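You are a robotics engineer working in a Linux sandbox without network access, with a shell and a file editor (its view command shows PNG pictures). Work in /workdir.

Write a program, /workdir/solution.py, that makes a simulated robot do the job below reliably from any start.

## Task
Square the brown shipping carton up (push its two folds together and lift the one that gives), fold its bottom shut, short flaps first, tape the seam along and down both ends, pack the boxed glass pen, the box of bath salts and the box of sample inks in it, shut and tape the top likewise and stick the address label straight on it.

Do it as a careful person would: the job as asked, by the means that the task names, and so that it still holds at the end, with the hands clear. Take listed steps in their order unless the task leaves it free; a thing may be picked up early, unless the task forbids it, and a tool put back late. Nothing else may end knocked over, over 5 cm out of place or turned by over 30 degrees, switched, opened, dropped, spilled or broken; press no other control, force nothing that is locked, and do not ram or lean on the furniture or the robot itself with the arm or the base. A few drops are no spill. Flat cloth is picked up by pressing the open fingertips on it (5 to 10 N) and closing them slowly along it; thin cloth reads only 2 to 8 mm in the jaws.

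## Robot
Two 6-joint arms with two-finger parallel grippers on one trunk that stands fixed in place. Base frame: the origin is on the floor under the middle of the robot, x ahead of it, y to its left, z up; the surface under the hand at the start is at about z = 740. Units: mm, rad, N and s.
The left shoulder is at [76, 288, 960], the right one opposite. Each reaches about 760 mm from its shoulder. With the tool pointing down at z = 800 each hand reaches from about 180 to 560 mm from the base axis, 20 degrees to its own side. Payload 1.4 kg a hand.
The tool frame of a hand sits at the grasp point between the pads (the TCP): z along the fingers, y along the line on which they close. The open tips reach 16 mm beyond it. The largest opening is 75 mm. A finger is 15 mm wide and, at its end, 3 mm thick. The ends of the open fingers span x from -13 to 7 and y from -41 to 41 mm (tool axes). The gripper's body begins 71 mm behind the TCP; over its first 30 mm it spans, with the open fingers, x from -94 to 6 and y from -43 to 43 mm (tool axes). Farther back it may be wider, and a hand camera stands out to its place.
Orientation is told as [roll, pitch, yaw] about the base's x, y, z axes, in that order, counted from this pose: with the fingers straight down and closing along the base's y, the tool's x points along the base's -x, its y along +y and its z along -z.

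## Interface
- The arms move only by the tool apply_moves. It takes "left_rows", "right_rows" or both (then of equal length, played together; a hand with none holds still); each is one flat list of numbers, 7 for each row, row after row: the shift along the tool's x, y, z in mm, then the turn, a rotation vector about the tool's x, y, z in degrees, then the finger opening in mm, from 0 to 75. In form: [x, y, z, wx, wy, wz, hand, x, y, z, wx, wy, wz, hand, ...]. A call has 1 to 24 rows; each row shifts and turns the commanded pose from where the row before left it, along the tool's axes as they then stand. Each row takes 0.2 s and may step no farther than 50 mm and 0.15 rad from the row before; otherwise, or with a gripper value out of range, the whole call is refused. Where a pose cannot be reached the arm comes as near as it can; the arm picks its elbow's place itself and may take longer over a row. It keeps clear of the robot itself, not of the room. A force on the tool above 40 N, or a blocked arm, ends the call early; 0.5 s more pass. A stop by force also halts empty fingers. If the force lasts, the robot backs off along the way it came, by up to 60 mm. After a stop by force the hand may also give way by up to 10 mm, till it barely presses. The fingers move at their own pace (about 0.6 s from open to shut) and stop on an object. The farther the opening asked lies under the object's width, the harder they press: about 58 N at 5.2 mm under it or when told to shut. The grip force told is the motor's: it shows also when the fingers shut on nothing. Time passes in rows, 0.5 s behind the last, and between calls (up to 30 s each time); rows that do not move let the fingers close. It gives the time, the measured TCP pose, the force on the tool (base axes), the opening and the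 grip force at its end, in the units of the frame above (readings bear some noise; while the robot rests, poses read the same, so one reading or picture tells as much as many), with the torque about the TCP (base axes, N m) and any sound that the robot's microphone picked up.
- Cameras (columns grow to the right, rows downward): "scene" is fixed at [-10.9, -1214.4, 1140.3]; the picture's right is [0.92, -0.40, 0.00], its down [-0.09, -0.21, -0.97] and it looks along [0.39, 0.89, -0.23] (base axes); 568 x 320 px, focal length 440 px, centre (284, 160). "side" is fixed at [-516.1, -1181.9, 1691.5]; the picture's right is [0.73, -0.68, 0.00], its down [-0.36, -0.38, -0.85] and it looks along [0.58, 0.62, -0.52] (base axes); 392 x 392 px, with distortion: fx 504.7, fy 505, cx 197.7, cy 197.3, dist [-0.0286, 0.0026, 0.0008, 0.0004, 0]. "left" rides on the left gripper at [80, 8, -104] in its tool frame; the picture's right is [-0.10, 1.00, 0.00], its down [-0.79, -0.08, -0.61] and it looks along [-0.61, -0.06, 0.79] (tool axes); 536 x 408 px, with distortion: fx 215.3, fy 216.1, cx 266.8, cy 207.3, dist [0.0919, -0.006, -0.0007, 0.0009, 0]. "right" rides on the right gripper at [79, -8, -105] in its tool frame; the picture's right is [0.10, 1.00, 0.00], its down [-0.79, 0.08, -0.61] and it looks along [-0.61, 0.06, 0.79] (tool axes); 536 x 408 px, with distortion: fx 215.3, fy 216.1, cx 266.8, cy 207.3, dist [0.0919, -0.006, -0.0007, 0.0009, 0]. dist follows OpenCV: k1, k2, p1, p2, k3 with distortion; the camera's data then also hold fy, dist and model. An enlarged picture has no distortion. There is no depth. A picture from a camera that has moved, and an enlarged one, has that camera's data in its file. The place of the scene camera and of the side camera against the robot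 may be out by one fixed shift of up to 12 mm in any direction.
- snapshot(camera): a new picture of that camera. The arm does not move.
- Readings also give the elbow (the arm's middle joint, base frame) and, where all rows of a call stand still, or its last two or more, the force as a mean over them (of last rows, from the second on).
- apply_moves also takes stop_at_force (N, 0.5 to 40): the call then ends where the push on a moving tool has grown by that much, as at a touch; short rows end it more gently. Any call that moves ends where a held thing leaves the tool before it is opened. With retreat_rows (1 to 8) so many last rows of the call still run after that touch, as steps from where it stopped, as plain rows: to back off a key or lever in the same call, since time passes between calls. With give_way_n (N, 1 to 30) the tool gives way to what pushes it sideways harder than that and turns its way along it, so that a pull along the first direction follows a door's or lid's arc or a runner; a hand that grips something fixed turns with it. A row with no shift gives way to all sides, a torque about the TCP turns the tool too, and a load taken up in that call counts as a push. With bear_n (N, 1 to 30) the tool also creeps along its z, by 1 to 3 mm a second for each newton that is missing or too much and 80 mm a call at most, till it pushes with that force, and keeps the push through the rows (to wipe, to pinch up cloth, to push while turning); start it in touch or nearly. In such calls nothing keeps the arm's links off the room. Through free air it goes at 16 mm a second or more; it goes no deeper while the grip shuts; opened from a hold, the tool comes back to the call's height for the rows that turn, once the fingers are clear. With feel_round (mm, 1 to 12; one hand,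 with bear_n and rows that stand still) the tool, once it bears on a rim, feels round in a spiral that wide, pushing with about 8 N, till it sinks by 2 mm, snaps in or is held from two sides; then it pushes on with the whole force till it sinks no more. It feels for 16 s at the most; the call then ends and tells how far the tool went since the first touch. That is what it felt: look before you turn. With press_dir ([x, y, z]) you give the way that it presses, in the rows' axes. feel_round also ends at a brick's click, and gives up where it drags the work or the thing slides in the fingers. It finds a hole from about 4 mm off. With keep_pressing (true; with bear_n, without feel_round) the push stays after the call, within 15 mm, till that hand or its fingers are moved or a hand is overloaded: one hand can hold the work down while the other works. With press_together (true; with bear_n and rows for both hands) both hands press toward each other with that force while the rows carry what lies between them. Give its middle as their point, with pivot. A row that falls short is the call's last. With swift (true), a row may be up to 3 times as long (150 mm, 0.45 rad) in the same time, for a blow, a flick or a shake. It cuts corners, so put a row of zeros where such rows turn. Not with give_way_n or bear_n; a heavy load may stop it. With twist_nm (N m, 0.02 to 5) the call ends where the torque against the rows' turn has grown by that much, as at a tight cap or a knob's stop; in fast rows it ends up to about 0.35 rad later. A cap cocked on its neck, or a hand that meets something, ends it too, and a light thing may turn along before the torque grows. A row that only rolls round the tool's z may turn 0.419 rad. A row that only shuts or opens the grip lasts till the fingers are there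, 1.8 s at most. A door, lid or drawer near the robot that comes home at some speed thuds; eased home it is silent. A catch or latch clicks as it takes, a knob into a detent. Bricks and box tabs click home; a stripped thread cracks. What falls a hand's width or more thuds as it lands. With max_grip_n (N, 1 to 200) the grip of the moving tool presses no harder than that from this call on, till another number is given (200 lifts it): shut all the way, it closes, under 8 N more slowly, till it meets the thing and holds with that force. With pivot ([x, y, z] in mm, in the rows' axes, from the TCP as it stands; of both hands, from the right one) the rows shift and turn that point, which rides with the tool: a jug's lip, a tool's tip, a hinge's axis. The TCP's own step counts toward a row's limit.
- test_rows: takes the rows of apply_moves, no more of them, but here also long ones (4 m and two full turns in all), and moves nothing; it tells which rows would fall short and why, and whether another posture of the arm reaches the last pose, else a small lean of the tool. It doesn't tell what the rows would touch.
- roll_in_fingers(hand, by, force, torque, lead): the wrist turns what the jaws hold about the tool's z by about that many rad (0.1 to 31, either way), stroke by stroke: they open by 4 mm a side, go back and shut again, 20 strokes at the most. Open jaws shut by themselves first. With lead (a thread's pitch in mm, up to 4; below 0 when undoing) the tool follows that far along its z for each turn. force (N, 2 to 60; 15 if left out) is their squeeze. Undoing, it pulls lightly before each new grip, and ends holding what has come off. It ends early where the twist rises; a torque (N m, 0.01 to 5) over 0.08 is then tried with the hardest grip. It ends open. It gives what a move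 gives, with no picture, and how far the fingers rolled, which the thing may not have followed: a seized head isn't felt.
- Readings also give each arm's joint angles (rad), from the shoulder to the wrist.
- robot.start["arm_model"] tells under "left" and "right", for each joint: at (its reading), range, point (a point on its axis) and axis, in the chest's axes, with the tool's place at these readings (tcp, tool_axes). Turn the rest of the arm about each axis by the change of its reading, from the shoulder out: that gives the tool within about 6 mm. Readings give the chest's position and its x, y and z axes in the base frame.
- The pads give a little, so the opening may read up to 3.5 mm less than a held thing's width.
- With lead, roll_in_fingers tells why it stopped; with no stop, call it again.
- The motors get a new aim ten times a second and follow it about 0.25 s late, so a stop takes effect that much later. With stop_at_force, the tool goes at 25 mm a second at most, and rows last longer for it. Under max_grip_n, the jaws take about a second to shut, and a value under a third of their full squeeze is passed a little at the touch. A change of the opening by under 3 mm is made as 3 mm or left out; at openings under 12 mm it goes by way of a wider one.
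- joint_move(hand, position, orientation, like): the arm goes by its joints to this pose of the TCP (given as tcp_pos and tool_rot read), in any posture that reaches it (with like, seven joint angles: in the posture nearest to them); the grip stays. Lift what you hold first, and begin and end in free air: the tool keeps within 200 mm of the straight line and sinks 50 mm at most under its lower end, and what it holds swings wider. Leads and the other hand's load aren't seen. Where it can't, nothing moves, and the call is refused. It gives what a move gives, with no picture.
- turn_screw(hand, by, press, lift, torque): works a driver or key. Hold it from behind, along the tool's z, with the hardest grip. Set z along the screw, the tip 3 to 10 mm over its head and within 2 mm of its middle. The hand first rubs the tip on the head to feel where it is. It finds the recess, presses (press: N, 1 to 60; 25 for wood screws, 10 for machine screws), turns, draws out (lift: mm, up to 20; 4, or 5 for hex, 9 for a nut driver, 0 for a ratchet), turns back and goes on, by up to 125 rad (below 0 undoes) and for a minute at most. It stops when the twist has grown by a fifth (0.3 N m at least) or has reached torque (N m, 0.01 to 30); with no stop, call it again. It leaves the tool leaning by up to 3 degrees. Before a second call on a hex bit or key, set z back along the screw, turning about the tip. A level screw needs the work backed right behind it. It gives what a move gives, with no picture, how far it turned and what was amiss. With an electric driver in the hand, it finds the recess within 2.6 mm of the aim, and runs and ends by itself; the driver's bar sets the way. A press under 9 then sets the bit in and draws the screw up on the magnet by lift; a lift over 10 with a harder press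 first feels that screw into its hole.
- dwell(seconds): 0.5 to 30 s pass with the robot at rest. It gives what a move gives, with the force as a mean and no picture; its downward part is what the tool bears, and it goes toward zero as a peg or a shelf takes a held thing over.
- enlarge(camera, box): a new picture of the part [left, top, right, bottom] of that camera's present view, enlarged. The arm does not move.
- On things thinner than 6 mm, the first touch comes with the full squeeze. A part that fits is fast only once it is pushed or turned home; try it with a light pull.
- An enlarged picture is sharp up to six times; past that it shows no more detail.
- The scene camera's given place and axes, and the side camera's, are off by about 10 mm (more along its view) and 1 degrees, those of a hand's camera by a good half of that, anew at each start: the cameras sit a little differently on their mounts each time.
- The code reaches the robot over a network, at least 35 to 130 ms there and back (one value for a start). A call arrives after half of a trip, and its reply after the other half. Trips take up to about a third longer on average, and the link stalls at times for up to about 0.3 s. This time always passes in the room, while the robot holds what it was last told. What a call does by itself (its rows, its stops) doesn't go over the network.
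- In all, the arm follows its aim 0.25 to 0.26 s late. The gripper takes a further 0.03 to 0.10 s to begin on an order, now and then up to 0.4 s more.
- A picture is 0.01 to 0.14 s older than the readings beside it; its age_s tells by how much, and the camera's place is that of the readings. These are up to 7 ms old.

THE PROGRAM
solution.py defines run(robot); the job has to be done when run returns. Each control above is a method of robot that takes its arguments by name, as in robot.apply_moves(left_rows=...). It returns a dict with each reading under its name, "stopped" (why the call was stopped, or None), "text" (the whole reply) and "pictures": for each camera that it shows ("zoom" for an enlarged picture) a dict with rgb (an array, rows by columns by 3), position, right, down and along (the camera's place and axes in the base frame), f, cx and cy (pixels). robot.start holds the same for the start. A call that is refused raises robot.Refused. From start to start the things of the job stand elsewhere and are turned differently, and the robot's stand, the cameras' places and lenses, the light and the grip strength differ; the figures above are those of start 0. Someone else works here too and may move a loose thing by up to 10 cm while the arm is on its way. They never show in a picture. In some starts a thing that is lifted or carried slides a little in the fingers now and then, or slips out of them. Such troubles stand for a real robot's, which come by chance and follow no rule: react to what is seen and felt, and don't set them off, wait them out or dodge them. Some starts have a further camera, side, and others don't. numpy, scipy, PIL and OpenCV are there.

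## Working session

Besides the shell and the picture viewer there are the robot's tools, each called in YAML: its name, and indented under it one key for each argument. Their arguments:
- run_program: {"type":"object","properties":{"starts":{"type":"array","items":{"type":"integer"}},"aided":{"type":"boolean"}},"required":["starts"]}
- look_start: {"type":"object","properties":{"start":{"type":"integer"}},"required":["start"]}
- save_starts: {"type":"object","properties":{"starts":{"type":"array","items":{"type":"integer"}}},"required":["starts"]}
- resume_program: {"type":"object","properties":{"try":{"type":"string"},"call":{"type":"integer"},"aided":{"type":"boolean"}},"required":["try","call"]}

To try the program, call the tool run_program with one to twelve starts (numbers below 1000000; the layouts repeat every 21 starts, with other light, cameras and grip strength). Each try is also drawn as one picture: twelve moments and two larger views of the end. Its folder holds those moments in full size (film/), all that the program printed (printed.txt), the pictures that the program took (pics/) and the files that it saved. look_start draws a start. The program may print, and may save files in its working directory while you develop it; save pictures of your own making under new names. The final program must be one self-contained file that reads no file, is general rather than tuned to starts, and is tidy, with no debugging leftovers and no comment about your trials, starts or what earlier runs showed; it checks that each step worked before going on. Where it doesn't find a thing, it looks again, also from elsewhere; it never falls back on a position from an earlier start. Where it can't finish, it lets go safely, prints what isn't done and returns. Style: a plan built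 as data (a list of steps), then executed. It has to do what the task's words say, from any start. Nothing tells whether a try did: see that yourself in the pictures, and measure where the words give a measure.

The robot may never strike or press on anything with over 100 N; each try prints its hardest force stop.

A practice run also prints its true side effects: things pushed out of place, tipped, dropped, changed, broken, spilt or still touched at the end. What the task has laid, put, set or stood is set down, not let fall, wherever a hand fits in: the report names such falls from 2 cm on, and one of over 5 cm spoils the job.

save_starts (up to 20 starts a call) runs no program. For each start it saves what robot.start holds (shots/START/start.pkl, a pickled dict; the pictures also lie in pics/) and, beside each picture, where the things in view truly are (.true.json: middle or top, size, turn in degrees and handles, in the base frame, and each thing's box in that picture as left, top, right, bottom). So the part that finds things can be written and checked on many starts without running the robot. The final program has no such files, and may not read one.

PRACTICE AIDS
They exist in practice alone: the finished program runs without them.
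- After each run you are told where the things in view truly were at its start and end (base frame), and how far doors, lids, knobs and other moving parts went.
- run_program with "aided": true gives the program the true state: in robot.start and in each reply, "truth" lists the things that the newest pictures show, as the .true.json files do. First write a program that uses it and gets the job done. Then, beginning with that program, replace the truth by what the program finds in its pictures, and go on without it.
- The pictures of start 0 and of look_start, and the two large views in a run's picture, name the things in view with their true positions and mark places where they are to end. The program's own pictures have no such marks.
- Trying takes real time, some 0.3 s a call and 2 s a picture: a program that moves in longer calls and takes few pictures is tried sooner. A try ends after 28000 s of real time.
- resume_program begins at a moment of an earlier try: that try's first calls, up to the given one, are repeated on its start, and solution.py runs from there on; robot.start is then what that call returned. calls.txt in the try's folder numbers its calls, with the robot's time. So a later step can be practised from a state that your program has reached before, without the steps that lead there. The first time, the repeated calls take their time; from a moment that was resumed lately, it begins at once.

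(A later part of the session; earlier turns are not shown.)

```bash
cd /workdir && cat src/arm.py src/rig.py
```

```text
# ----------------------------------------------------------------------------------------------------------------------
# The arms
# ----------------------------------------------------------------------------------------------------------------------

HANDS = ("left", "right")
JOINTS = [0, 1, 3, 4, 5, 6]
STIFFNESS = np.array([80.0, 80, 80, 10, 10, 10])                  # N m per rad
FRICTION = np.radians([0.18, 0.65, 0.4, 0.25, 0.45, 0.35])        # how far a moving joint trails its aim
PLAY = np.radians([0.11, 0.045, 0.05, 0.04, 0.03, 0.07])          # how far a link trails its motor
SAG = np.radians([0, 0.045, 0, 0.3, 0.3, 0.3])                    # rad per N m
LINK_MASSES = np.array([1.4, 1.0, 0.45, 0.4, 0.9])
ERROR_SPREAD = np.r_[[2.0] * 6, 5, 5, 4, 0.4, 0.4, 0.7, 0.7, 0.7, 0.3, 0.3, 0.3]   # joints, base, camera mount
FINGER = np.array([[-37.7, 0, -30], [-25.4, 0, -10], [-12.3, 0, 8], [-4, 0, 16], [6.2, 0.9, 16], [6.6, 2.7, 8],
                   [6, 6.7, -12], [6.6, 11, -24], [6.6, 16.1, -36], [5.9, 22, -48]])
FINGER_BASES = (np.array([[6.1, 22.6, -56], [6, 24.2, -70], [-25, 24.4, -70]]),
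                np.array([[7.9, 22.8, -56], [6.4, 24, -62], [-25, 24, -62]]))
FINGER_BALLS = np.array([[3, 1.5, 12, 4], [-3, 1.5, 12, 4], [1, 2.5, 3, 5], [-10, 2.5, 3, 5], [0, 4, -10, 6],
                         [-18, 4, -10, 6], [-2, 7, -26, 8], [-26, 6, -26, 8], [-6, 11, -42, 12], [-36, 10, -44, 12],
                         [-6, 12, -60, 12], [-32, 12, -60, 12], [-58, 12, -60, 12], [-82, 12, -62, 12]])
PALM_BALLS = np.array([[x, y, -86, 18] for x in (-78, -44, -10) for y in (-27, 0, 27)]
                      + [[-44, 0, -120, 36], [5, 0, -123, 9], [28, 0, -119, 9], [52, 0, -115, 9], [84, 0, -110, 22]])
TIP = np.array([1.0, 0, 16])
TIP_CORNERS = np.vstack([FINGER[2:6], FINGER[4:6] * [1, -1, 1]]) - TIP


def read_pose(reply, name):
    return pose(reply[name + "_tcp_pos"], Rotation.from_euler("xyz", reply[name + "_tool_rot"]).as_matrix() @ DOWN)


class Arm:
    """One arm. Its angles are those of its links; the motors read them with the errors found by calibration."""

    def __init__(self, name, start):
        self.name, self.side = name, 1 if name == "left" else -1
        model, chest = start["arm_model"][name], pose(start["chest position"], np.array(start["chest axes"]).T)
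        tool = np.array(model["tool_axes"])
        low, high = np.array(model["range"])[JOINTS].T
        self.motors = Chain(np.array(model["at"])[JOINTS], apply(chest, np.array(model["point"])[JOINTS]),
                            np.array([chest[:3, :3] @ unit(model["axis"][j]) for j in JOINTS]),
                            chest @ pose(model["tcp"], axes(tool[2], tool[0])), low, high)
        self.mount = pose([79.2, 7.7 * self.side, -104.5], axes([-0.61, -0.06 * self.side, 0.79], [-0.1 * self.side, 1, 0]))
        self.lens, self.grey = Picture(start["pictures"][name]), np.array([128.0, 126, 116])
        self.grip = 75.0
        self.carry()
        self.way = np.zeros(6)
        self.errors = np.zeros(len(ERROR_SPREAD))
        self.read(start)
        self.calibrate(self.errors)
        self.resume()

    def read(self, reply):
        self.reading = read_pose(reply, self.name)
        self.angles = np.array(reply[self.name + "_joint angles"])[JOINTS]
        self.force = np.array(reply[self.name + "_contact_force"])
        self.width = reply[self.name + "_grip_width"]

    def carry(self, balls=(), weight=0.0, middle=(0, 0, 0)):
        """Tells what the hand holds: the balls that fill it, its weight and the middle of its mass, in the tool's frame."""
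        self.held, self.weight, self.middle = np.reshape(balls, (-1, 4)), weight, np.array(middle, float)

    def resume(self):
        """Takes the place where the arm stands as its aim."""
        self.sent, self.goal, self.way = self.reading, self.q, np.zeros(6)
        self.relax()

    def relax(self):
        """Drops the pushes and the corrections that its aim holds."""
        self.lead, self.push, self.thrust = np.zeros(6), np.zeros(6), np.zeros(3)

    def base(self, errors):
        foot = pose(self.motors.points[0])
        return foot @ twist(np.r_[errors[6:11], 0]) @ inv(foot)

    def calibrate(self, errors):
        if hasattr(self, "goal"):
            self.goal = self.goal + np.radians(errors[:6] - self.errors[:6])
        self.errors, m, base = errors, self.motors, self.base(errors)
        offset, margin = np.radians(errors[:6]), np.array([0.1, 0.1, 0.08, 0.05, 0.05, 0.06])
        self.chain = Chain(m.q0, apply(base, m.points), m.spins @ base[:3, :3].T, base @ m.tool,
                           np.maximum(m.low + offset + margin, [-9, -9, 0.5, -9, -9, -9]), m.high + offset - margin)
        self.camera = self.mount @ twist(errors[11:])
        p = self.chain.points
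        crook = p[2] + 60 * unit(unit(p[2] - p[1]) + np.cross(unit(p[3] - p[2]), self.chain.spins[2]))
        links = [(1, p[1] + s * (p[2] - p[1]), 42) for s in (0, 0.25, 0.5, 0.75, 1)]
        links += [(2, crook + s * (p[3] - crook), 38) for s in np.linspace(0, 1, 6)]
        wrist = p[5] + self.chain.spins[5] * np.dot(p[4] - p[5], self.chain.spins[5])
        links += [(3, p[3], 42), (3, (p[3] + p[4]) / 2, 38), (3, wrist + 58 * unit(p[4] - wrist), 40), (4, wrist, 42)]
        self.link_of = np.array([j for j, _, _ in links])
        self.link_balls = np.array([[*centre, radius] for _, centre, radius in links])

    def sag(self, q):
        """How far gravity bends each joint beyond its motor."""
        m = self.motors
        links = m.motions(q)[0]
        p = (links[:, :3, :3] @ m.points[..., None])[..., 0] + links[:, :3, 3]
        spins = (links[:, :3, :3] @ m.spins[..., None])[..., 0]
        middles = np.vstack([(p[1:4] + p[2:5]) / 2, p[5], apply(links[5] @ m.tool, [[-30, 0, -90], self.middle])])
        masses = np.triu(np.ones((6, 6)), -1) * np.r_[LINK_MASSES, self.weight / 9.81]
        moment = masses @ middles - masses.sum(axis=1, keepdims=True) * p
        return SAG * 9.81e-3 * (moment[:, 0] * spins[:, 1] - moment[:, 1] * spins[:, 0])

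    @property
    def bent(self):
        """The links' angles, but for the calibrated offsets."""
        return self.angles + self.sag(self.angles) - PLAY * self.way

    @property
    def q(self):
        return self.bent + np.radians(self.errors[:6])

    @property
    def tool(self):
        return self.chain.forward(self.q)

    @property
    def target(self):
        return self.chain.forward(self.goal)

    def aim(self, q):
        """The pose to command so that the links come to these angles."""
        motor = q - np.radians(self.errors[:6])
        motor = motor - self.sag(motor) + (FRICTION + PLAY) * self.way + self.lead + self.push
        motor = motor + self.bend_for(q, self.weight * Z, self.middle)
        return self.motors.forward(np.clip(motor, self.motors.low + 0.01, self.motors.high - 0.01))

    def bend_for(self, q, force, at=TIP):
        """How far the joints' aims must lie ahead for a point of the tool to push with this force."""
        tools, jacobians = self.chain.jacobians(q)
        forces = np.broadcast_to(force, (len(tools), 3))
        wrenches = np.hstack([forces, np.cross(tools[:, :3, :3] @ at, forces)])
        return (wrenches[:, None] @ jacobians).reshape(np.shape(q)) * 1e-3 / STIFFNESS

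    def lag(self, at=TIP):
        """How far a point of the tool is from where it is wanted, and the force that would make up for it."""
        error = apply(self.target, at) - apply(self.tool, at)
        bends = self.bend_for(np.tile(self.goal, (3, 1)), np.eye(3), at)
        return error, np.linalg.solve(1e3 * bends * STIFFNESS @ bends.T, error)

    def hand_balls(self, grip=None):
        """The balls that fill the hand, those of the fingertips last."""
        finger = FINGER_BALLS[::-1] + [0, (self.grip if grip is None else grip) / 2, 0, 0]
        return np.vstack([PALM_BALLS, np.stack([finger, finger * [1, -1, 1, 1]], axis=1).reshape(-1, 4)])

    def balls(self, qs, grip=None):
        """Centres and radii of the balls that fill the arm, the hand and what it holds, for rows of angles."""
        links = self.chain.motions(qs)
        hand = moved(self.chain.tool, np.vstack([self.held, self.hand_balls(grip)]))
        frames = links[:, self.link_of]
        arm = (frames[..., :3, :3] @ self.link_balls[:, :3, None])[..., 0] + frames[..., :3, 3]
        tool = hand[:, :3] @ links[:, 5, :3, :3].transpose(0, 2, 1) + links[:, 5, None, :3, 3]
        return np.concatenate([arm, tool], axis=1), np.r_[self.link_balls[:, 3], hand[:, 3]]

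    def commanded_balls(self, qs, grip=None):
        """The balls as the robot's own guard against collisions takes them: by the motors' aims, wider, without the load."""
        if self.weight:
            qs = qs + self.bend_for(qs, self.weight * Z, self.middle)
        centres, radii = self.balls(qs - np.radians(self.errors[:6]), grip)
        links = len(self.link_balls)
        own = np.r_[:links, links + len(self.held):len(radii)]
        return centres[:, own] - self.errors[6:9], radii[own] + np.where(own < links, 11, 2)

    def finger_outline(self, opening):
        """The outline of both fingers as the hand's camera sees it, in the tool's frame, dark on its right."""
        outlines = []
        for base, side in zip(FINGER_BASES, (self.side, -self.side)):
            points = (np.vstack([FINGER, base]) + [0, opening / 2, 0]) * [1, side, 1]
            outlines.append(points if side > 0 else points[::-1])
        return outlines

    def find_mount(self, picture):
        """Finds where the camera sits on the hand from the outline of the open fingers."""
        outline = apply(inv(self.mount), np.vstack([chain_of(o) for o in self.finger_outline(self.width)]))
        darkness = -np.log(picture.rgb.mean(axis=2) + 15)
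        index, part = along(outline, 6)
        way = outline[index, 1] - outline[index, 0]
        points = outline[index, 0] + part[:, None] * way
        normal = (picture.project(points + 0.01 * way) - picture.project(points))[:, ::-1] * [-1, 1]
        normal *= 3 / np.linalg.norm(normal, axis=1, keepdims=True)
        shifts = np.mgrid[-14:14.1:1, -14:14.1:1, -21:21.1:1.5].reshape(3, -1).T
        pixels = picture.project((points - shifts[:, None]).reshape(-1, 3)).reshape(len(shifts), -1, 2)
        soft = cv2.GaussianBlur(darkness, (0, 0), 1)
        contrast = np.clip(sample(soft, pixels + normal) - sample(soft, pixels - normal), -0.5, 0.5).mean(axis=1)
        x = np.r_[shifts[contrast.argmax()], 0, 0, 0]
        for search, scale in ((4, 0.8), (3, 0.5), (2, 0.3)):
            edges = Edges(picture, darkness, apply(inv(twist(x)), outline), search, 0.05, spacing=3)
            x, _ = solve(lambda x: edges.residuals(apply(inv(twist(x)), outline)), x, [6, 6, 8, 0.35, 0.35, 0.35], scale=scale)
        share = edges.support(apply(inv(twist(x)), outline)).sum() / edges.expected.sum()
        if share > 0.7:
            self.mount = self.mount @ twist(x)
            self.calibrate(self.errors)
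        return share > 0.7

    def own_mask(self, picture):
        """The pixels of the hand's camera that show the hand itself."""
        mask = np.zeros((picture.height, picture.width), np.uint8)
        corners = np.array([[x, y, z] for x in (8, -94) for y in (-46, 46) for z in (-60, -104)])
        for points in self.finger_outline(self.width) + [corners]:
            pixels = picture.project(apply(inv(self.camera), points))
            cv2.fillConvexPoly(mask, cv2.convexHull(pixels.round().astype(np.int32)), 1)
        return cv2.dilate(mask, np.ones((9, 9), np.uint8)) > 0

    def aimed(self, eyes, at, rolls, above):
        """The tool's poses that put its camera at these eyes, with a point so many degrees above the picture's middle."""
        sights = unit(at - eyes)
        rights = unit(np.cross(unit((at - self.chain.points[0]) * [1, 1, 0]) + 0.6 * Z, sights))
        turns = np.stack([rights, np.cross(sights, rights), sights], axis=-1) @ spun(Z, np.radians(rolls)) @ spun(X, -np.radians(above))
        return poses_of(eyes, turns) @ inv(self.camera)

    def follow(self, poses):
        """Joint angles along a row of poses, or None where the arm cannot follow it."""
        qs, slack = self.chain.inverse(poses)
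        return qs if slack.min() > -0.03 and np.abs(np.diff(np.vstack([self.goal, qs]), axis=0)).max() < 0.7 else None
# ----------------------------------------------------------------------------------------------------------------------
# Moving and looking
# ----------------------------------------------------------------------------------------------------------------------

TRUNK = [Box(pose(), [-200, -400, 740], [164, 400, 905]), Box(pose(), [-120, -55, 800], [0, 55, 1800])]
PARKED = {"left": np.array([0.12, -0.3, 1.95, 1.15, 1.57, 0]), "right": np.array([-0.4, -0.2, 1.9, 1.2, 1.57, 0])}
JOINT_WEIGHTS = np.array([1.0, 1, 0.8, 0.5, 0.4, 0.25])
Way = namedtuple("Way", "poses qs picks cost")


def joint_line(a, b, step=0.04):
    return np.linspace(a, b, 2 + int(np.abs(b - a).max() / step))[1:]


def between(ours, theirs):
    """For rows of two sets of balls, how near they come to each other."""
    (a, a_radii), (b, b_radii) = ours, theirs
    squares = (a ** 2).sum(-1)[:, :, None] + (b ** 2).sum(-1)[:, None] - 2 * a @ b.transpose(0, 2, 1)
    return (np.sqrt(np.maximum(squares, 0)) - a_radii[:, None] - b_radii).min(axis=(1, 2))


class Rig:
    """Both arms, their cameras and the things that they must keep clear of."""

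    def __init__(self, robot):
        self.robot = robot
        self.left, self.right = self.arms = [Arm(name, robot.start) for name in HANDS]
        self.obstacles, self.heard = {}, ""
        self.random = np.random.default_rng(0)

    def other(self, arm):
        return self.right if arm is self.left else self.left

    def call(self, name, **arguments):
        reply = getattr(self.robot, name)(**arguments)
        self.heard += " ".join(re.findall(r"heard:.*", reply["text"]))
        if "left_tcp_pos" in reply:
            for arm in self.arms:
                arm.read(reply)
        return reply

    def look(self, arm, at=None, span=None):
        """A picture of the hand's camera, or one enlarged to so many mm around a point."""
        if at is None:
            picture = Picture(self.call("snapshot", camera=arm.name)["pictures"][arm.name])
        else:
            seen = apply(inv(arm.tool @ arm.camera), at)
            (u, v), half = arm.lens.project(seen)[0], np.clip(arm.lens.focal[0] * span / 2 / seen[2], 34, 200)
            u, v = np.clip(u, 1.3 * half, arm.lens.width - 1.3 * half), np.clip(v, half, arm.lens.height - half)
            box = [int(k) for k in (u - 1.3 * half, v - half, u + 1.3 * half, v + half)]
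            picture = Picture(self.call("enlarge", camera=arm.name, box=box)["pictures"]["zoom"])
        return self.placed(arm, picture)

    def watch(self, arm, points, distances, elevations=(35, 80), bearings=(-180, 180)):
< truncated lines 267-276 >
...eras[:, None, :3, 3]) @ cameras[:, :3, :3]
        lens = arm.lens
        lens.hidden = arm.own_mask(lens)
        shown = lens.clear(lens.project(seen.reshape(-1, 3))).reshape(seen.shape[:2]) & (seen[..., 2] > 15)
        centres, radii = other.balls(other.goal)
        balls = (centres - cameras[:, None, :3, 3]) @ cameras[:, :3, :3]
        shown &= ((balls ** 2).sum(axis=2)[:, None] - np.maximum(unit(seen) @ balls.swapaxes(1, 2), 0) ** 2 > radii ** 2).all(axis=2)
        costs = np.linalg.norm((qs - arm.goal) * JOINT_WEIGHTS, axis=1) - 10 * shown.mean(axis=1) + far[slack > 0.05] / 300
        qs = qs[np.argsort(costs)[:150]]
        for q in qs[self.clearance(arm, qs) > 25][:3] if len(qs) else ():
            try:
                self.travel(arm, q)
                return self.look(arm)
            except Trouble:
                continue
        return self.look(arm)

    def placed(self, arm, picture):
        picture.arm, picture.bent, picture.tool = arm, arm.bent, arm.tool
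        picture.frame, other = picture.tool @ arm.camera, self.other(arm)
        centres, radii = other.balls(other.q)
        picture.cover(arm.own_mask(picture), np.column_stack([centres[0], radii]))
        grey = picture.find_grey()
        picture.grey = arm.grey = arm.grey if grey is None else grey
        return picture

    def play(self, paths, pushes=None, **options):
        """Moves arms through rows of joint angles, together. Tells whether they went all the way."""
        count, pushes = max(len(path) for path in paths.values()), pushes or {}
        rows, states = {arm: [] for arm in paths}, {arm: [] for arm in paths}
        for k in range(count):
            aims = {}
            for arm, path in paths.items():
                q = path[min(k, len(path) - 1)]
                arm.way = np.where(np.abs(q - arm.goal) > 1e-3, np.sign(q - arm.goal), arm.way)
                if arm in pushes:
                    arm.push = pushes[arm][min(k, len(pushes[arm]) - 1)]
                arm.goal, aims[arm] = q, arm.aim(q)
            parts = 1 + int(max(max(np.divide(gap(arm.sent, aims[arm]), (49, 8.4))) for arm in paths))
            for arm in paths:
                start = arm.sent
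                for part in range(parts):
                    aim = blend(start, aims[arm], (part + 1) / parts)
                    step, arm.sent = inv(arm.sent) @ aim, aim
                    rows[arm].append([*step[:3, 3], *np.degrees(logm(step[:3, :3])), arm.grip])
                    states[arm].append((arm.sent, arm.goal, arm.push))
        for first in range(0, len(next(iter(rows.values()))), 24):
            batch = {arm.name + "_rows": np.ravel(rows[arm][first:first + 24]).tolist() for arm in paths}
            reply = self.call("apply_moves", **batch, **options)
            short = dict(re.findall(r"(left|right) hand out of reach\D*(\d+)", reply["text"]))
            if reply["stopped"] or short:
                for arm in paths:
                    if reply["stopped"] or arm.name in short:
                        arm.resume()
                    else:
                        arm.sent, arm.goal, arm.push = states[arm][first + min(map(int, short.values())) - 1]
                return False
        return True

    def align(self, arm):
        """In free air, makes sure that the robot's commanded pose is the one that the arm's model holds."""
        arm.relax()
        arm.goal = arm.q
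        arm.sent = arm.aim(arm.goal)
        angles = Rotation.from_matrix(arm.sent[:3, :3] @ DOWN.T).as_euler("xyz")
        self.call("joint_move", hand=arm.name, position=arm.sent[:3, 3].tolist(), orientation=angles.tolist())

    def settle(self, *arms, within=2.0, at=TIP, rounds=3):
        """Corrects the aims until the tools have come to where they are wanted. Tells whether nothing is in their way."""
        def miss(arm):
            return max(np.linalg.norm(apply(arm.tool, at) - apply(arm.target, at)), gap(arm.tool, arm.target)[1] / 0.7)

        for _ in range(rounds):
            before = {arm: (miss(arm), arm.lead) for arm in arms if miss(arm) > within}
            if not before:
                break
            for arm in before:
                error = arm.goal - arm.q
                error[np.abs(error) < 1e-3] = 0
                arm.lead = np.clip(arm.lead + 0.9 * error, -0.35, 0.35)
                arm.way = np.where(error != 0, np.sign(error), arm.way)
            self.play({arm: [arm.goal] for arm in before})
            if any(miss(arm) > max(5, 0.7 * was) for arm, (was, _) in before.items()):
                for arm, (_, lead) in before.items():
                    arm.lead = lead
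                return False
        return True

    def fingers(self, openings, **options):
        for arm, opening in openings.items():
            arm.grip = float(opening)
        return self.play({arm: [arm.goal] * 4 for arm in openings}, **options)

    def straight(self, goals, thrusts=None, step=25.0, degrees=6.0, rows=1, at=TIP, **options):
        """Moves tools together along straight lines, each to a pose or through a list of poses.

        Thrusts are the forces with which the point "at" of a tool shall push when it gets to these poses."""
        point = {arm: pose(at[arm] if isinstance(at, dict) else at) for arm in goals}
        keys = {arm: np.array([arm.target, *np.reshape(poses, (-1, 4, 4))]) @ point[arm] for arm, poses in goals.items()}
        count = len(next(iter(keys.values()))) - 1
        marks = [k + (part + 1) / parts for k in range(count)
                 for parts in [max(rows, *(len(line(poses[k:k + 2], step, degrees)) for poses in keys.values()))]
                 for part in range(parts)]
        paths, pushes = {}, {}
        for arm, poses in keys.items():
            legs = [int(np.ceil(mark)) - 1 for mark in marks]
            paths[arm] = arm.follow([blend(poses[k], poses[k + 1], mark - k) for k, mark in zip(legs, marks)] @ inv(point[arm]))
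            if paths[arm] is None:
                raise Trouble(f"the {arm.name} arm cannot follow its way")
            forces = np.vstack([arm.thrust, np.broadcast_to((thrusts or {}).get(arm, np.zeros(3)), (count, 3))])
            pushes[arm] = [arm.bend_for(q, forces[k] + (mark - k) * (forces[k + 1] - forces[k]), point[arm][:3, 3])
                           for q, k, mark in zip(paths[arm], legs, marks)]
            arm.thrust = forces[-1]
        return self.play(paths, pushes, **options)

    def clearance(self, arm, qs, ignore=(), grip=None, other=None, touched=(), thrust=None):
        """For rows of joint angles, how near the arm and its load come to anything.

        The other arm counts where it stands, or at the given angles; ignore names obstacles, "table" or "arm".
        The touched boxes count as well, but not for the fingertips, which push with the given thrust."""
        centres, radii = arm.balls(qs, grip)
        room = np.full(len(centres), 200.0)
        if "table" not in ignore:
            room = np.minimum(room, (centres[..., 2] - radii - TABLE).min(axis=1))
        for box in TRUNK:
            room = np.minimum(room, (box.distance(centres[:, 4:]) - radii[4:]).min(axis=1))
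        shoulder = np.linalg.norm(centres[:, 15:, None] - centres[:, None, :4], axis=-1) - radii[15:, None] - radii[:4]
        room = np.minimum(room, shoulder.min(axis=(1, 2)) - 10)
        for name, boxes in self.obstacles.items():
            if name not in ignore:
                for box in boxes:
                    room = np.minimum(room, (box.distance(centres) - radii).min(axis=1))
        for box in touched:
            apart = box.distance(centres[:, :-8]) - radii[:-8]
            room = np.minimum(room, (apart + np.where(radii[:-8] < 8.5, 8, 0)).min(axis=1))
        if "arm" not in ignore:
            partner = self.other(arm)
            room = np.minimum(room, between((centres, radii), partner.balls(partner.goal if other is None else other)) - 8)
            theirs = partner.commanded_balls(partner.goal + partner.push if other is None else other)
            for aims in [qs] if thrust is None else [qs, qs + arm.bend_for(qs, thrust)]:
                room = np.minimum(room, between(arm.commanded_balls(aims, grip), theirs))
        return room

    def plan(self, arm, layers, costs=0.0, links=None, touched=None, others=None, room=5.0, **scene):
        """Finds the best row of poses, one out of each layer, or None.

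        Links tell which choice may follow which; else any that differs little may. For each layer, touched gives
        boxes that only the fingertips may come near, and others the other arm's angles."""
        layers = np.asarray(layers)
        qs, slack = (a.reshape(layers.shape[:2] + a.shape[1:]) for a in arm.chain.inverse(layers))
        price = np.where(slack > 0, costs + 60 * np.maximum(0.3 - slack, 0) ** 2, np.inf)
        alive, totals, parents = [], None, []
        for k in range(len(layers)):
            here = np.flatnonzero(np.isfinite(price[k]))
            if k and len(here):
                steps = np.abs(qs[k, here, None] - qs[k - 1, alive[-1]])
                allowed = steps.max(axis=2) < 0.9
                if links is not None:
                    allowed &= links[np.ix_(here, alive[-1])]
                ways = np.where(allowed, totals + 6 * (steps ** 2).sum(axis=2), np.inf)
                here, ways = here[allowed.any(axis=1)], ways[allowed.any(axis=1)]
            if not len(here):
                return None
            free = self.clearance(arm, qs[k, here], other=None if others is None else others[k],
                                  touched=touched[k] if touched else (), **scene)
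            good = free >= room
            if not good.any():
                return None
            totals = price[k, here[good]] + 0.01 * np.maximum(25 - free[good], 0) ** 2
            if k:
                totals += ways[good].min(axis=1)
                parents.append(ways[good].argmin(axis=1))
            alive.append(here[good])
        picks = [np.argmin(totals)]
        for parent in parents[::-1]:
            picks.insert(0, parent[picks[0]])
        picks = [options[pick] for options, pick in zip(alive, picks)]
        rows = np.arange(len(layers))
        return Way(layers[rows, picks], qs[rows, picks], picks, totals.min())

    def choose(self, arm, ways, costs=0.0, **options):
        """The best of several rows of poses, or None."""
        return self.plan(arm, np.swapaxes(ways, 0, 1), np.divide(costs, len(ways[0])), np.eye(len(ways), dtype=bool), **options)

    def plan_both(self, wishes):
        """Ways for both arms that keep clear of each other, or None. The wishes are the arguments of plan."""
        best = None
        for first, second in (self.arms, self.arms[::-1]):
            one = self.plan(first, **{**wishes[first], "ignore": (*wishes[first].get("ignore", ()), "arm")})
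            if one is None:
                return None
            opening, first.grip = first.grip, wishes[first].get("grip", first.grip)
            two = self.plan(second, **wishes[second], others=one.qs)
            first.grip = opening
            if two is not None and (best is None or one.cost + two.cost < sum(way.cost for way in best.values())):
                best = {first: one, second: two}
        return best

    def route(self, arm, goal, ignore=(), margin=22.0):
        """A way through free air from where the arm stands to these joint angles, or None."""
        start = arm.goal
        ends = np.array([start, goal])
        near_ends = np.minimum(self.clearance(arm, ends, ignore) - 2, margin)
        weight = JOINT_WEIGHTS

        def free(a, b):
            qs = joint_line(a, b)
            away = np.abs((qs[:, None] - ends) * weight).sum(axis=2)
            return (self.clearance(arm, qs, ignore) >= np.minimum(margin, (near_ends + 40 * away).min(axis=1))).all()

        def grow(tree, towards, reach):
            nodes, parents = tree
            k = np.argmin((((np.array(nodes) - towards) * weight) ** 2).sum(axis=1))
            distance = np.linalg.norm((towards - nodes[k]) * weight)
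            new = nodes[k] + (towards - nodes[k]) * min(1, reach / max(distance, 1e-9))
            if not free(nodes[k], new):
                return None
            nodes.append(new)
            parents.append(k)
            return new

        def branch(tree):
            k, nodes = len(tree[0]) - 1, []
            while k >= 0:
                nodes.append(tree[0][k])
                k = tree[1][k]
            return nodes

        way = [start, goal] if free(start, goal) else None
        trees = [([start], [-1]), ([goal], [-1])]
        for n in range(1500):
            if way:
                break
            towards = blend_angles(start, goal, self.random.random()) + self.random.normal(0, 0.25 + n / 1200, 6) / np.sqrt(weight)
            new = grow(trees[n % 2], np.clip(towards, arm.chain.low, arm.chain.high), self.random.uniform(0.08, 0.5))
            if new is not None and grow(trees[1 - n % 2], new, 9) is not None:
                way = branch(trees[0])[::-1] + branch(trees[1])[1:]
        if not way:
            return None
        if len(way) > 2:
            way = [start] + [q for a, b in zip(way, way[1:]) for q in joint_line(a, b, 0.2)]
            for _ in range(40):
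                i, j = np.sort(self.random.integers(0, len(way), 2))
                if j > i + 1 and free(way[i], way[j]):
                    way = way[:i + 1] + list(joint_line(way[i], way[j], 0.2)) + way[j + 1:]
        return np.array([q for a, b in zip(way, way[1:]) for q in joint_line(a, b, 0.02)])

    def travel(self, arm, goal, ignore=(), pace=1.0):
        """Takes the arm through free air to a pose or to joint angles."""
        if np.ndim(goal) == 2:
            (goal,), (slack,) = arm.chain.inverse(goal)
            if slack < -0.03:
                raise Trouble(f"a pose is out of the {arm.name} arm's reach")
        for _ in range(3):
            way = self.route(arm, goal, ignore)
            if way is None:
                break
            tools = arm.chain.motions(np.vstack([arm.goal, way]))[:, 5] @ arm.chain.tool
            lengths = [max(np.divide(gap(a, b), (38, 6.8))) for a, b in zip(tools, tools[1:])]
            lengths = np.maximum(lengths, np.abs(np.diff(np.vstack([arm.goal, way]), axis=0)).max(axis=1) / 0.16) / pace
            marks = np.r_[0, np.cumsum(lengths)]
            stops = np.linspace(0, marks[-1], 2 + int(marks[-1]))[1:]
            rows = np.column_stack([np.interp(stops, marks, column) for column in np.vstack([arm.goal, way]).T])
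            arm.relax()
            if self.play({arm: rows}):
                return
        raise Trouble(f"the {arm.name} arm finds no free way")

    def park(self, arm):
        """Takes an arm out of the way."""
        if np.abs(arm.goal - PARKED[arm.name]).max() > 0.1:
            self.travel(arm, PARKED[arm.name])


def blend_angles(a, b, s):
    return a + s * (b - a)
```

```bash
cd /workdir && cat src/carton.py src/calib.py src/things.py
```

```text
# ----------------------------------------------------------------------------------------------------------------------
# The carton
# ----------------------------------------------------------------------------------------------------------------------

LENGTH, WIDTH, HEIGHT, FLAP, BOARD = 230.0, 150.0, 111.0, 76.0, 3.5
WALLS = ("front", "right", "back", "left")
SHORT_WALLS, LONG_WALLS = ("left", "right"), ("front", "back")
TOP, BOTTOM = 1, -1


class Carton:
    """The carton's frame lies in its middle, x toward its right wall and z toward its top.

    The corner angle is 0 when it is flat and 90 when it is square; a flap's angle is 0 in line with its wall
    and 90 when it is shut."""

    def __init__(self, frame, corner=90.0, flaps=None):
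        self.frame, self.corner = frame, corner
        self.flaps = dict(flaps or {(wall, end): 0.0 for wall in WALLS for end in (TOP, BOTTOM)})

    def copy(self, frame=None, corner=None):
        return Carton(self.frame if frame is None else frame, self.corner if corner is None else corner, self.flaps)

    def wall(self, name):
        """The frame in the middle of a wall's board, with y pointing out of the carton and z toward its top."""
        across = rot(Z, -self.corner)[:, 0]
        middle, turned = {"front": (-across * WIDTH / 2, 0), "right": (X * LENGTH / 2, -self.corner),
                          "back": (across * WIDTH / 2, 180), "left": (-X * LENGTH / 2, 180 - self.corner)}[name]
        return self.frame @ pose(middle, rot(Z, turned)) @ pose(Y * BOARD / 2)

    def flap(self, name, end, angle=None):
        """The frame in the middle of a flap's crease, with y on its outer side and z toward its free edge."""
        angle = self.flaps[name, end] if angle is None else angle
        height = HEIGHT / 2 - (BOARD if name in SHORT_WALLS else 0)
        return self.wall(name) @ pose(Z * end * height, np.diag([end, 1.0, end]) @ rot(X, angle))

    def short_wall(self, side):
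        """The short wall on the robot's left (1) or right (-1)."""
        return max(SHORT_WALLS, key=lambda name: side * self.wall(name)[1, 3])

    def long_wall(self, side):
        """The long wall that is farther from the robot (1) or nearer (-1)."""
        return max(LONG_WALLS, key=lambda name: side * self.wall(name)[0, 3])

    def panels(self):
        """A box for each wall and flap."""
        boxes = {}
        for name in WALLS:
            half = np.array([WIDTH, BOARD, HEIGHT - 2 * BOARD] if name in SHORT_WALLS else [LENGTH, BOARD, HEIGHT]) / 2
            boxes[name] = Box(self.wall(name), -half, half)
            for end in (TOP, BOTTOM):
                boxes[name, end] = Box(self.flap(name, end), [3 - half[0], -BOARD / 2, 0], [half[0] - 3, BOARD / 2, FLAP])
        return boxes

    def boxes(self):
        return list(self.panels().values())

    def corners(self):
        return np.vstack([box.corners() for box in self.boxes()])

    def rested(self):
        """The same carton, lowered or raised on to the table."""
        return self.copy(shifted(self.frame, Z * (TABLE - self.corners()[:, 2].min())))


def lying_carton(site, corner):
    """The carton on its front wall, whose middle is at a site on the table, with its x along the site's."""
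    across = WIDTH / 2 * rot(Y, -corner)[:, 0]
    return Carton(site @ pose(across + BOARD * Z, axes(Y, X)), corner)
# ----------------------------------------------------------------------------------------------------------------------
# Finding the flat carton, and calibrating the arms on it
# ----------------------------------------------------------------------------------------------------------------------


def flat_outline():
    """The upper face's edges of the flat carton, clockwise from above, about the middle of its lower long wall."""
    def edge(*corners):
        return [[x, y, min(12.5, 7 + (x + 115) * 5.5 / 150)] for x, y in corners]
    half = [edge((-111.6, 52), (-111.6, 128)), edge((-111.6, 128), (32, 128)), edge((38, 131.4), (261.8, 131.4)),
            edge((261.8, 131.4), (261.8, 55.5)), edge((32, 128), (32, 55.5)), edge((38, 55.5), (38, 131.4))]
    return np.vstack([half, np.array(half)[:, ::-1] * [1, -1, 1]])


FLAT_OUTLINE = flat_outline()
FLAT_MIDDLE = np.array([75.0, 0, 10])


def spot_flat_carton(picture, near=None):
    """Searches a picture for the flat carton. Gives its frame and how well it fits, from 0 to 1."""
    cell = 5.0
    xs, ys = np.meshgrid(np.arange(0, 900, cell), np.arange(-800, 450, cell))
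    points = np.stack([xs, ys, np.full_like(xs, TABLE + 10)], axis=-1)
    card = sample(picture.like("card"), picture.pixels(points))
    votes = ((2 * card - 1) * picture.shows(points)).astype(np.float32)
    u, v = np.meshgrid(*[np.arange(-56, 57) * cell] * 2)
    best = (-1, None)
    for yaw in np.arange(-130, -49, 2.0):
        local = np.abs(np.stack([u, v], axis=-1) @ rot(Z, yaw)[:2, :2]) - [187, 130]
        outside = local.max(axis=-1)
        kernel = np.where(outside < 0, 1 + 2.0 * (outside > -25), -3.0 * (outside < 25)).astype(np.float32)
        score = cv2.filter2D(votes, -1, kernel / np.abs(kernel).sum(), borderType=cv2.BORDER_CONSTANT)
        allowed = (xs > 230) & (xs < 720) if near is None else np.hypot(xs - near[0], ys - near[1]) < 130
        k = np.argmax(np.where(allowed, score, -1))
        if score.flat[k] > best[0]:
            best = (score.flat[k], flat(xs.flat[k], ys.flat[k], yaw) @ pose(-FLAT_MIDDLE * [1, 1, 0]))
    return best[1], best[0]


def outline_edges(picture, view, search):
    return Edges(picture, picture.warmth, apply(view, FLAT_OUTLINE), search, 0.04, spacing=6)


def fit_flat_carton(picture, frame):
    """Lays the flat carton's outline on a picture. Gives its edges and its pose for the camera, or None."""
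    start, x = inv(picture.frame) @ frame, np.zeros(6)
    middle = pose(FLAT_MIDDLE)
    for search, scale in ((16, 3), (10, 2), (6, 1), (3, 0.5), (2, 0.4)):
        outline = lambda x: apply(start @ middle @ twist(x) @ inv(middle), FLAT_OUTLINE)
        edges = outline_edges(picture, start @ middle @ twist(x) @ inv(middle), search)
        if search > 8:
            keep = edges.index % 6 < 4
            edges.index, edges.part, edges.normal, edges.pixels = (a[keep] for a in (edges.index, edges.part, edges.normal, edges.pixels))
        if len(edges.index) < 40:
            return None
        x, _ = solve(lambda x: edges.residuals(outline(x)), x, [20, 20, 12, 3, 3, 4], scale=scale)
    support = edges.support(outline(x))
    if support.sum() < 0.7 * edges.expected.sum() or (support >= 5).sum() < 7:
        return None
    return edges, start @ middle @ twist(x) @ inv(middle)


class Calibration:
    """Finds the errors of both arms, and where the flat carton lies, from pictures of it."""

    def __init__(self, rig):
        self.rig, self.views, self.place = rig, [], None

    @property
    def carton(self):
        return flat(*self.place)

    def count(self, arm):
        return sum(picture.arm is arm for picture, _ in self.views)

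    def camera(self, arm, bent, errors):
        return arm.base(errors) @ arm.motors.forward(bent + np.radians(errors[:6])) @ arm.mount @ twist(errors[11:])

    def add(self, picture):
        """Takes a picture in, if it shows the carton well. Older ones that disagree with it are dropped: it has moved."""
        fit = fit_flat_carton(picture, self.carton) if self.views else None
        if fit is None:
            frame, score = spot_flat_carton(picture)
            fit = fit_flat_carton(picture, frame) if score > 0.35 else None
        if fit is None:
            return
        seen = picture.frame @ fit[1]
        place = np.array([seen[0, 3], seen[1, 3], heading(seen[:, 0])])
        self.views.append((picture, fit[0]))
        if len(self.views) == 1:
            self.place = place
        if self.update() > 4:
            self.views, self.place = self.views[-1:], place
            self.update()

    def misfits(self, view, errors, place):
        picture, edges = view
        return edges.residuals(apply(inv(self.camera(picture.arm, picture.bent, errors)) @ flat(*place), FLAT_OUTLINE))[::2]

    def update(self):
        """Fits all pictures anew. Gives by how many pixels the worst of them is off."""
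        n, arms, cache = len(ERROR_SPREAD), self.rig.arms, {}

        def each(x):
            for k, view in enumerate(self.views):
                errors = x[:n] if view[0].arm is arms[0] else x[n:2 * n]
                key = (k, errors.tobytes(), x[-3:].tobytes())
                if key not in cache:
                    cache[key] = self.misfits(view, errors, x[-3:])
                yield cache[key]

        x = np.concatenate([arm.errors for arm in arms] + [self.place])
        sigma, centre = np.r_[ERROR_SPREAD, ERROR_SPREAD, [100.0] * 3], np.r_[np.zeros(2 * n), self.place]
        for scale in (15, 5, 1.5):
            x, _ = solve(lambda x: np.concatenate(list(each(x))), x, sigma, centre, scale, rounds=2)
        self.place = x[-3:]
        for k, arm in enumerate(arms):
            arm.calibrate(x[k * n:(k + 1) * n])
        return max(np.median(np.abs(misfits)) for misfits in each(x))

    def correct(self, picture):
        """Places an earlier picture by what is known now."""
        picture.frame = self.camera(picture.arm, picture.bent, picture.arm.errors)

    def next_view(self, arm):
        """The free posture from which another picture of the carton tells most about this arm."""
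        def slopes(bent):
            here = self.camera(arm, bent, arm.errors)
            moves = [inv(here) @ self.camera(arm, bent, arm.errors + 0.01 * step) for step in np.diag(ERROR_SPREAD)]
            return np.array([np.r_[m[:3, 3], np.degrees(logm(m[:3, :3])) / 0.25] for m in moves]).T * 100

        known = np.eye(len(ERROR_SPREAD))
        for picture, _ in self.views:
            if picture.arm is arm:
                known += slopes(picture.bent).T @ slopes(picture.bent)
        random, middle = self.rig.random, apply(self.carton, FLAT_MIDDLE)
        eyes = random.uniform([180, middle[1] - 230, 940], [600, middle[1] + 280, 1130], (500, 3))
        qs, slack = arm.chain.inverse(arm.aimed(eyes, middle + random.normal(0, 20, eyes.shape), random.uniform(-110, 110, len(eyes)), 14))
        qs = qs[slack > 0]
        qs = qs[self.rig.clearance(arm, qs) > 25]
        best = (-1, None)
        for q in qs[:60]:
            corners = apply(inv(arm.chain.forward(q) @ arm.camera) @ self.carton, FLAT_OUTLINE.reshape(-1, 3))
            pixels = arm.lens.project(corners)
            if (arm.lens.inside(pixels) & (pixels[:, 1] < 290)).mean() > 0.8:
                jac = slopes(q - np.radians(arm.errors[:6]))
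                best = max(best, (np.linalg.slogdet(known + jac.T @ jac)[1], q), key=lambda b: b[0])
        return best[1]
# ----------------------------------------------------------------------------------------------------------------------
# Loose things, and how they are taken and set down
# ----------------------------------------------------------------------------------------------------------------------


class Thing:
    """A loose thing. Its frame lies in its middle, with x along it and z up as it lies on the table."""

    yaws = np.arange(0, 180, 15)

    def __init__(self, name, colour, parts, weight, width, squeeze):
        self.name, self.colour, self.parts = name, colour, np.array(parts, float)
        self.weight, self.width, self.squeeze = weight, width, squeeze
        self.size = self.parts[:, 1].max(axis=0) - self.parts[:, 0].min(axis=0)
        self.frame = self.grasp = None

    def boxes(self, frame):
        return [Box(frame, low, high) for low, high in self.parts]

    def marks(self, frame):
        """The parts that have its colour."""
        return self.boxes(frame)

    def shades(self, frame):
        """Other parts of it, which may hide those."""
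        return []

    def balls(self):
        return np.vstack([box.balls(24) for box in self.boxes(np.eye(4))])

    def lying(self, x, y, yaw):
        return flat(x, y, yaw, TABLE - self.parts[:, 0, 2].min())


def boxed(name, colour, size, weight):
    return Thing(name, colour, [[np.multiply(size, -0.5), np.multiply(size, 0.5)]], weight, size[1], 15)


class Gun(Thing):
    """The tape gun as it lies on its side: x points to its nose, y to its roll."""

    yaws = np.arange(0, 360, 15)

    def __init__(self):
        parts = [[[-153, -29, -16], [-15, -5, 16]], [[-12, -42, -29], [90, 58, 29]], [[90, -60, -29], [152, -18, 29]]]
        super().__init__("tape gun", "red", parts, 5.6, 22, 200)

    def marks(self, frame):
        return disc(frame @ pose([38, 7.5, 0]), 35.5, 22.5, 23.5, 8) + [Box(frame, [-153, -28, -14], [-22, -6.5, 14])]

    def shades(self, frame):
        return disc(frame @ pose([38, 7.5, 0]), 54, -26, 21, 4)

    def balls(self):
        roll = [[39 + 33 * np.cos(a), 8 + 33 * np.sin(a), z, 22] for a in np.arange(8) * np.pi / 4 for z in (-10, 10)]
        nose = [[x, y, z, 15] for x, y in ((140, -48), (115, -28), (130, -25)) for z in (-16, 16)]
        return np.array(roll + nose + [[x, -17, 0, 17] for x in range(-138, -10, 20)], float)


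def disc(frame, radius, low, high, count):
    """Boxes that together make a round slab."""
    half = radius * np.tan(np.pi / 2 / count)
    return [Box(nudged(frame, [0, 0, 180 * k / count]), [-radius, -half, low], [radius, half, high]) for k in range(count)]


class Label(Thing):
    """The label on its feeder, with x pointing away from the end that juts out."""

    yaws = np.arange(-48, 49, 12)

    def __init__(self):
        super().__init__("label", "white", [[[-35, -60, -75], [85, 60, 0]], [[-58, -39, -3], [0, 39, 1]]], 0, 0, 200)

    def marks(self, frame):
        return [Box(frame, [-57, -38, -0.2], [57, 38, 0.2])]


def gun_grasp(toward_nose, lean):
    """A grasp of the gun's handle from above, with the hand's camera toward its nose or away from it."""
    if toward_nose:
        return pose([-34, -17, -8], rot(Y, lean) @ axes(-Z, X))
    return pose([-42, -17, -7], rot(Y, -lean) @ DOWN)


class Carrying:
    """Takes things and sets them down."""

    def __init__(self, rig):
        self.rig = rig

    def place(self, thing, frame):
        thing.frame = frame
        self.rig.obstacles[thing.name] = thing.boxes(frame)

    def opening(self, thing):
        return min(75.0, thing.width + 34)

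    def rate(self, arm, thing, frames, grasps, lift=60.0):
        """For each frame of the thing and each grasp, how awkward it is to take it there or to set it down."""
        tools = (np.reshape(frames, (-1, 1, 4, 4)) @ np.reshape(grasps, (-1, 4, 4)))
        costs = np.zeros(tools.shape[:2])
        for height in (0, lift):
            qs, slack = arm.chain.inverse(pose(height * Z) @ tools)
            free = np.full(len(qs), -1.0)
            if (slack > 0).any():
                free[slack > 0] = self.rig.clearance(arm, qs[slack > 0], (thing.name, "table", "arm"), self.opening(thing))
            costs += np.where(free > 4, 60 * np.maximum(0.3 - slack, 0) ** 2 + 0.01 * np.maximum(25 - free, 0) ** 2, np.inf).reshape(costs.shape)
        return costs

    def plan_move(self, arm, thing, grasps, grasp_costs, spots, spot_costs):
        """The best grasp with which to take the thing to one of these spots, and that spot."""
        here = self.rate(arm, thing, thing.frame, grasps)[0] + grasp_costs
        usable = np.argsort(here)[:min(np.isfinite(here).sum(), 16)]
        balls, spots = thing.balls(), np.array(spots)
        centres = balls[:, :3] @ spots[:, :3, :3].transpose(0, 2, 1) + spots[:, None, :3, 3]
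        others = [box for name, boxes in self.rig.obstacles.items() if name != thing.name for box in boxes] + TRUNK
        room = np.min([(box.distance(centres) - balls[:, 3]).min(axis=1) for box in others], axis=0)
        spot_costs = np.where(room > 15, spot_costs + 0.005 * np.maximum(45 - room, 0) ** 2, np.inf)
        free = np.argsort(spot_costs)[:min(np.isfinite(spot_costs).sum(), 150)]
        if len(usable) and len(free):
            costs = self.rate(arm, thing, spots[free], np.array(grasps)[usable]) + here[usable] + spot_costs[free, None]
            spot, grasp = np.unravel_index(costs.argmin(), costs.shape)
            if np.isfinite(costs.min()):
                return grasps[usable[grasp]], spots[free[spot]]
        raise Trouble(f"the {arm.name} hand cannot move the {thing.name}")

    def hover(self, arm, thing, grasp, lift=60.0):
        self.rig.fingers({arm: self.opening(thing)})
        self.rig.travel(arm, shifted(thing.frame @ grasp, lift * Z))
        self.rig.settle(arm)

    def take(self, arm, thing, grasp, lift=60.0):
        rig, at = self.rig, thing.frame @ grasp
        rig.straight({arm: shifted(at, 12 * Z)}, step=15)
        rig.settle(arm)
        rig.straight({arm: at}, rows=2)
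        rig.settle(arm, within=1.5)
        rig.fingers({arm: 0}, max_grip_n=thing.squeeze)
        rig.fingers({arm: 0})
        if abs(arm.width + 1 - thing.width) > 5:
            rig.fingers({arm: self.opening(thing)})
            rig.straight({arm: shifted(at, lift * Z)})
            return False
        self.hold(arm, thing, inv(thing.frame) @ arm.tool)
        rig.straight({arm: shifted(at, lift * Z)}, step=12)
        return abs(arm.width + 1 - thing.width) < 5

    def hold(self, arm, thing, grasp):
        thing.grasp = grasp
        self.rig.obstacles.pop(thing.name, None)
        arm.carry(moved(inv(grasp), thing.balls()), thing.weight, inv(grasp)[:3, 3])

    def set_down(self, arm, thing, frame, lift=60.0):
        rig, at = self.rig, frame @ thing.grasp
        rig.travel(arm, shifted(at, lift * Z))
        rig.straight({arm: shifted(at, 8 * Z)}, step=15)
        rig.settle(arm)
        rig.straight({arm: at}, {arm: -(thing.weight + 1) * Z}, rows=4, at=arm.middle)
        arm.carry()
        arm.relax()
        rig.fingers({arm: self.opening(thing)}, max_grip_n=200)
        rig.straight({arm: shifted(at, lift * Z)}, step=15)
        self.place(thing, frame)
```

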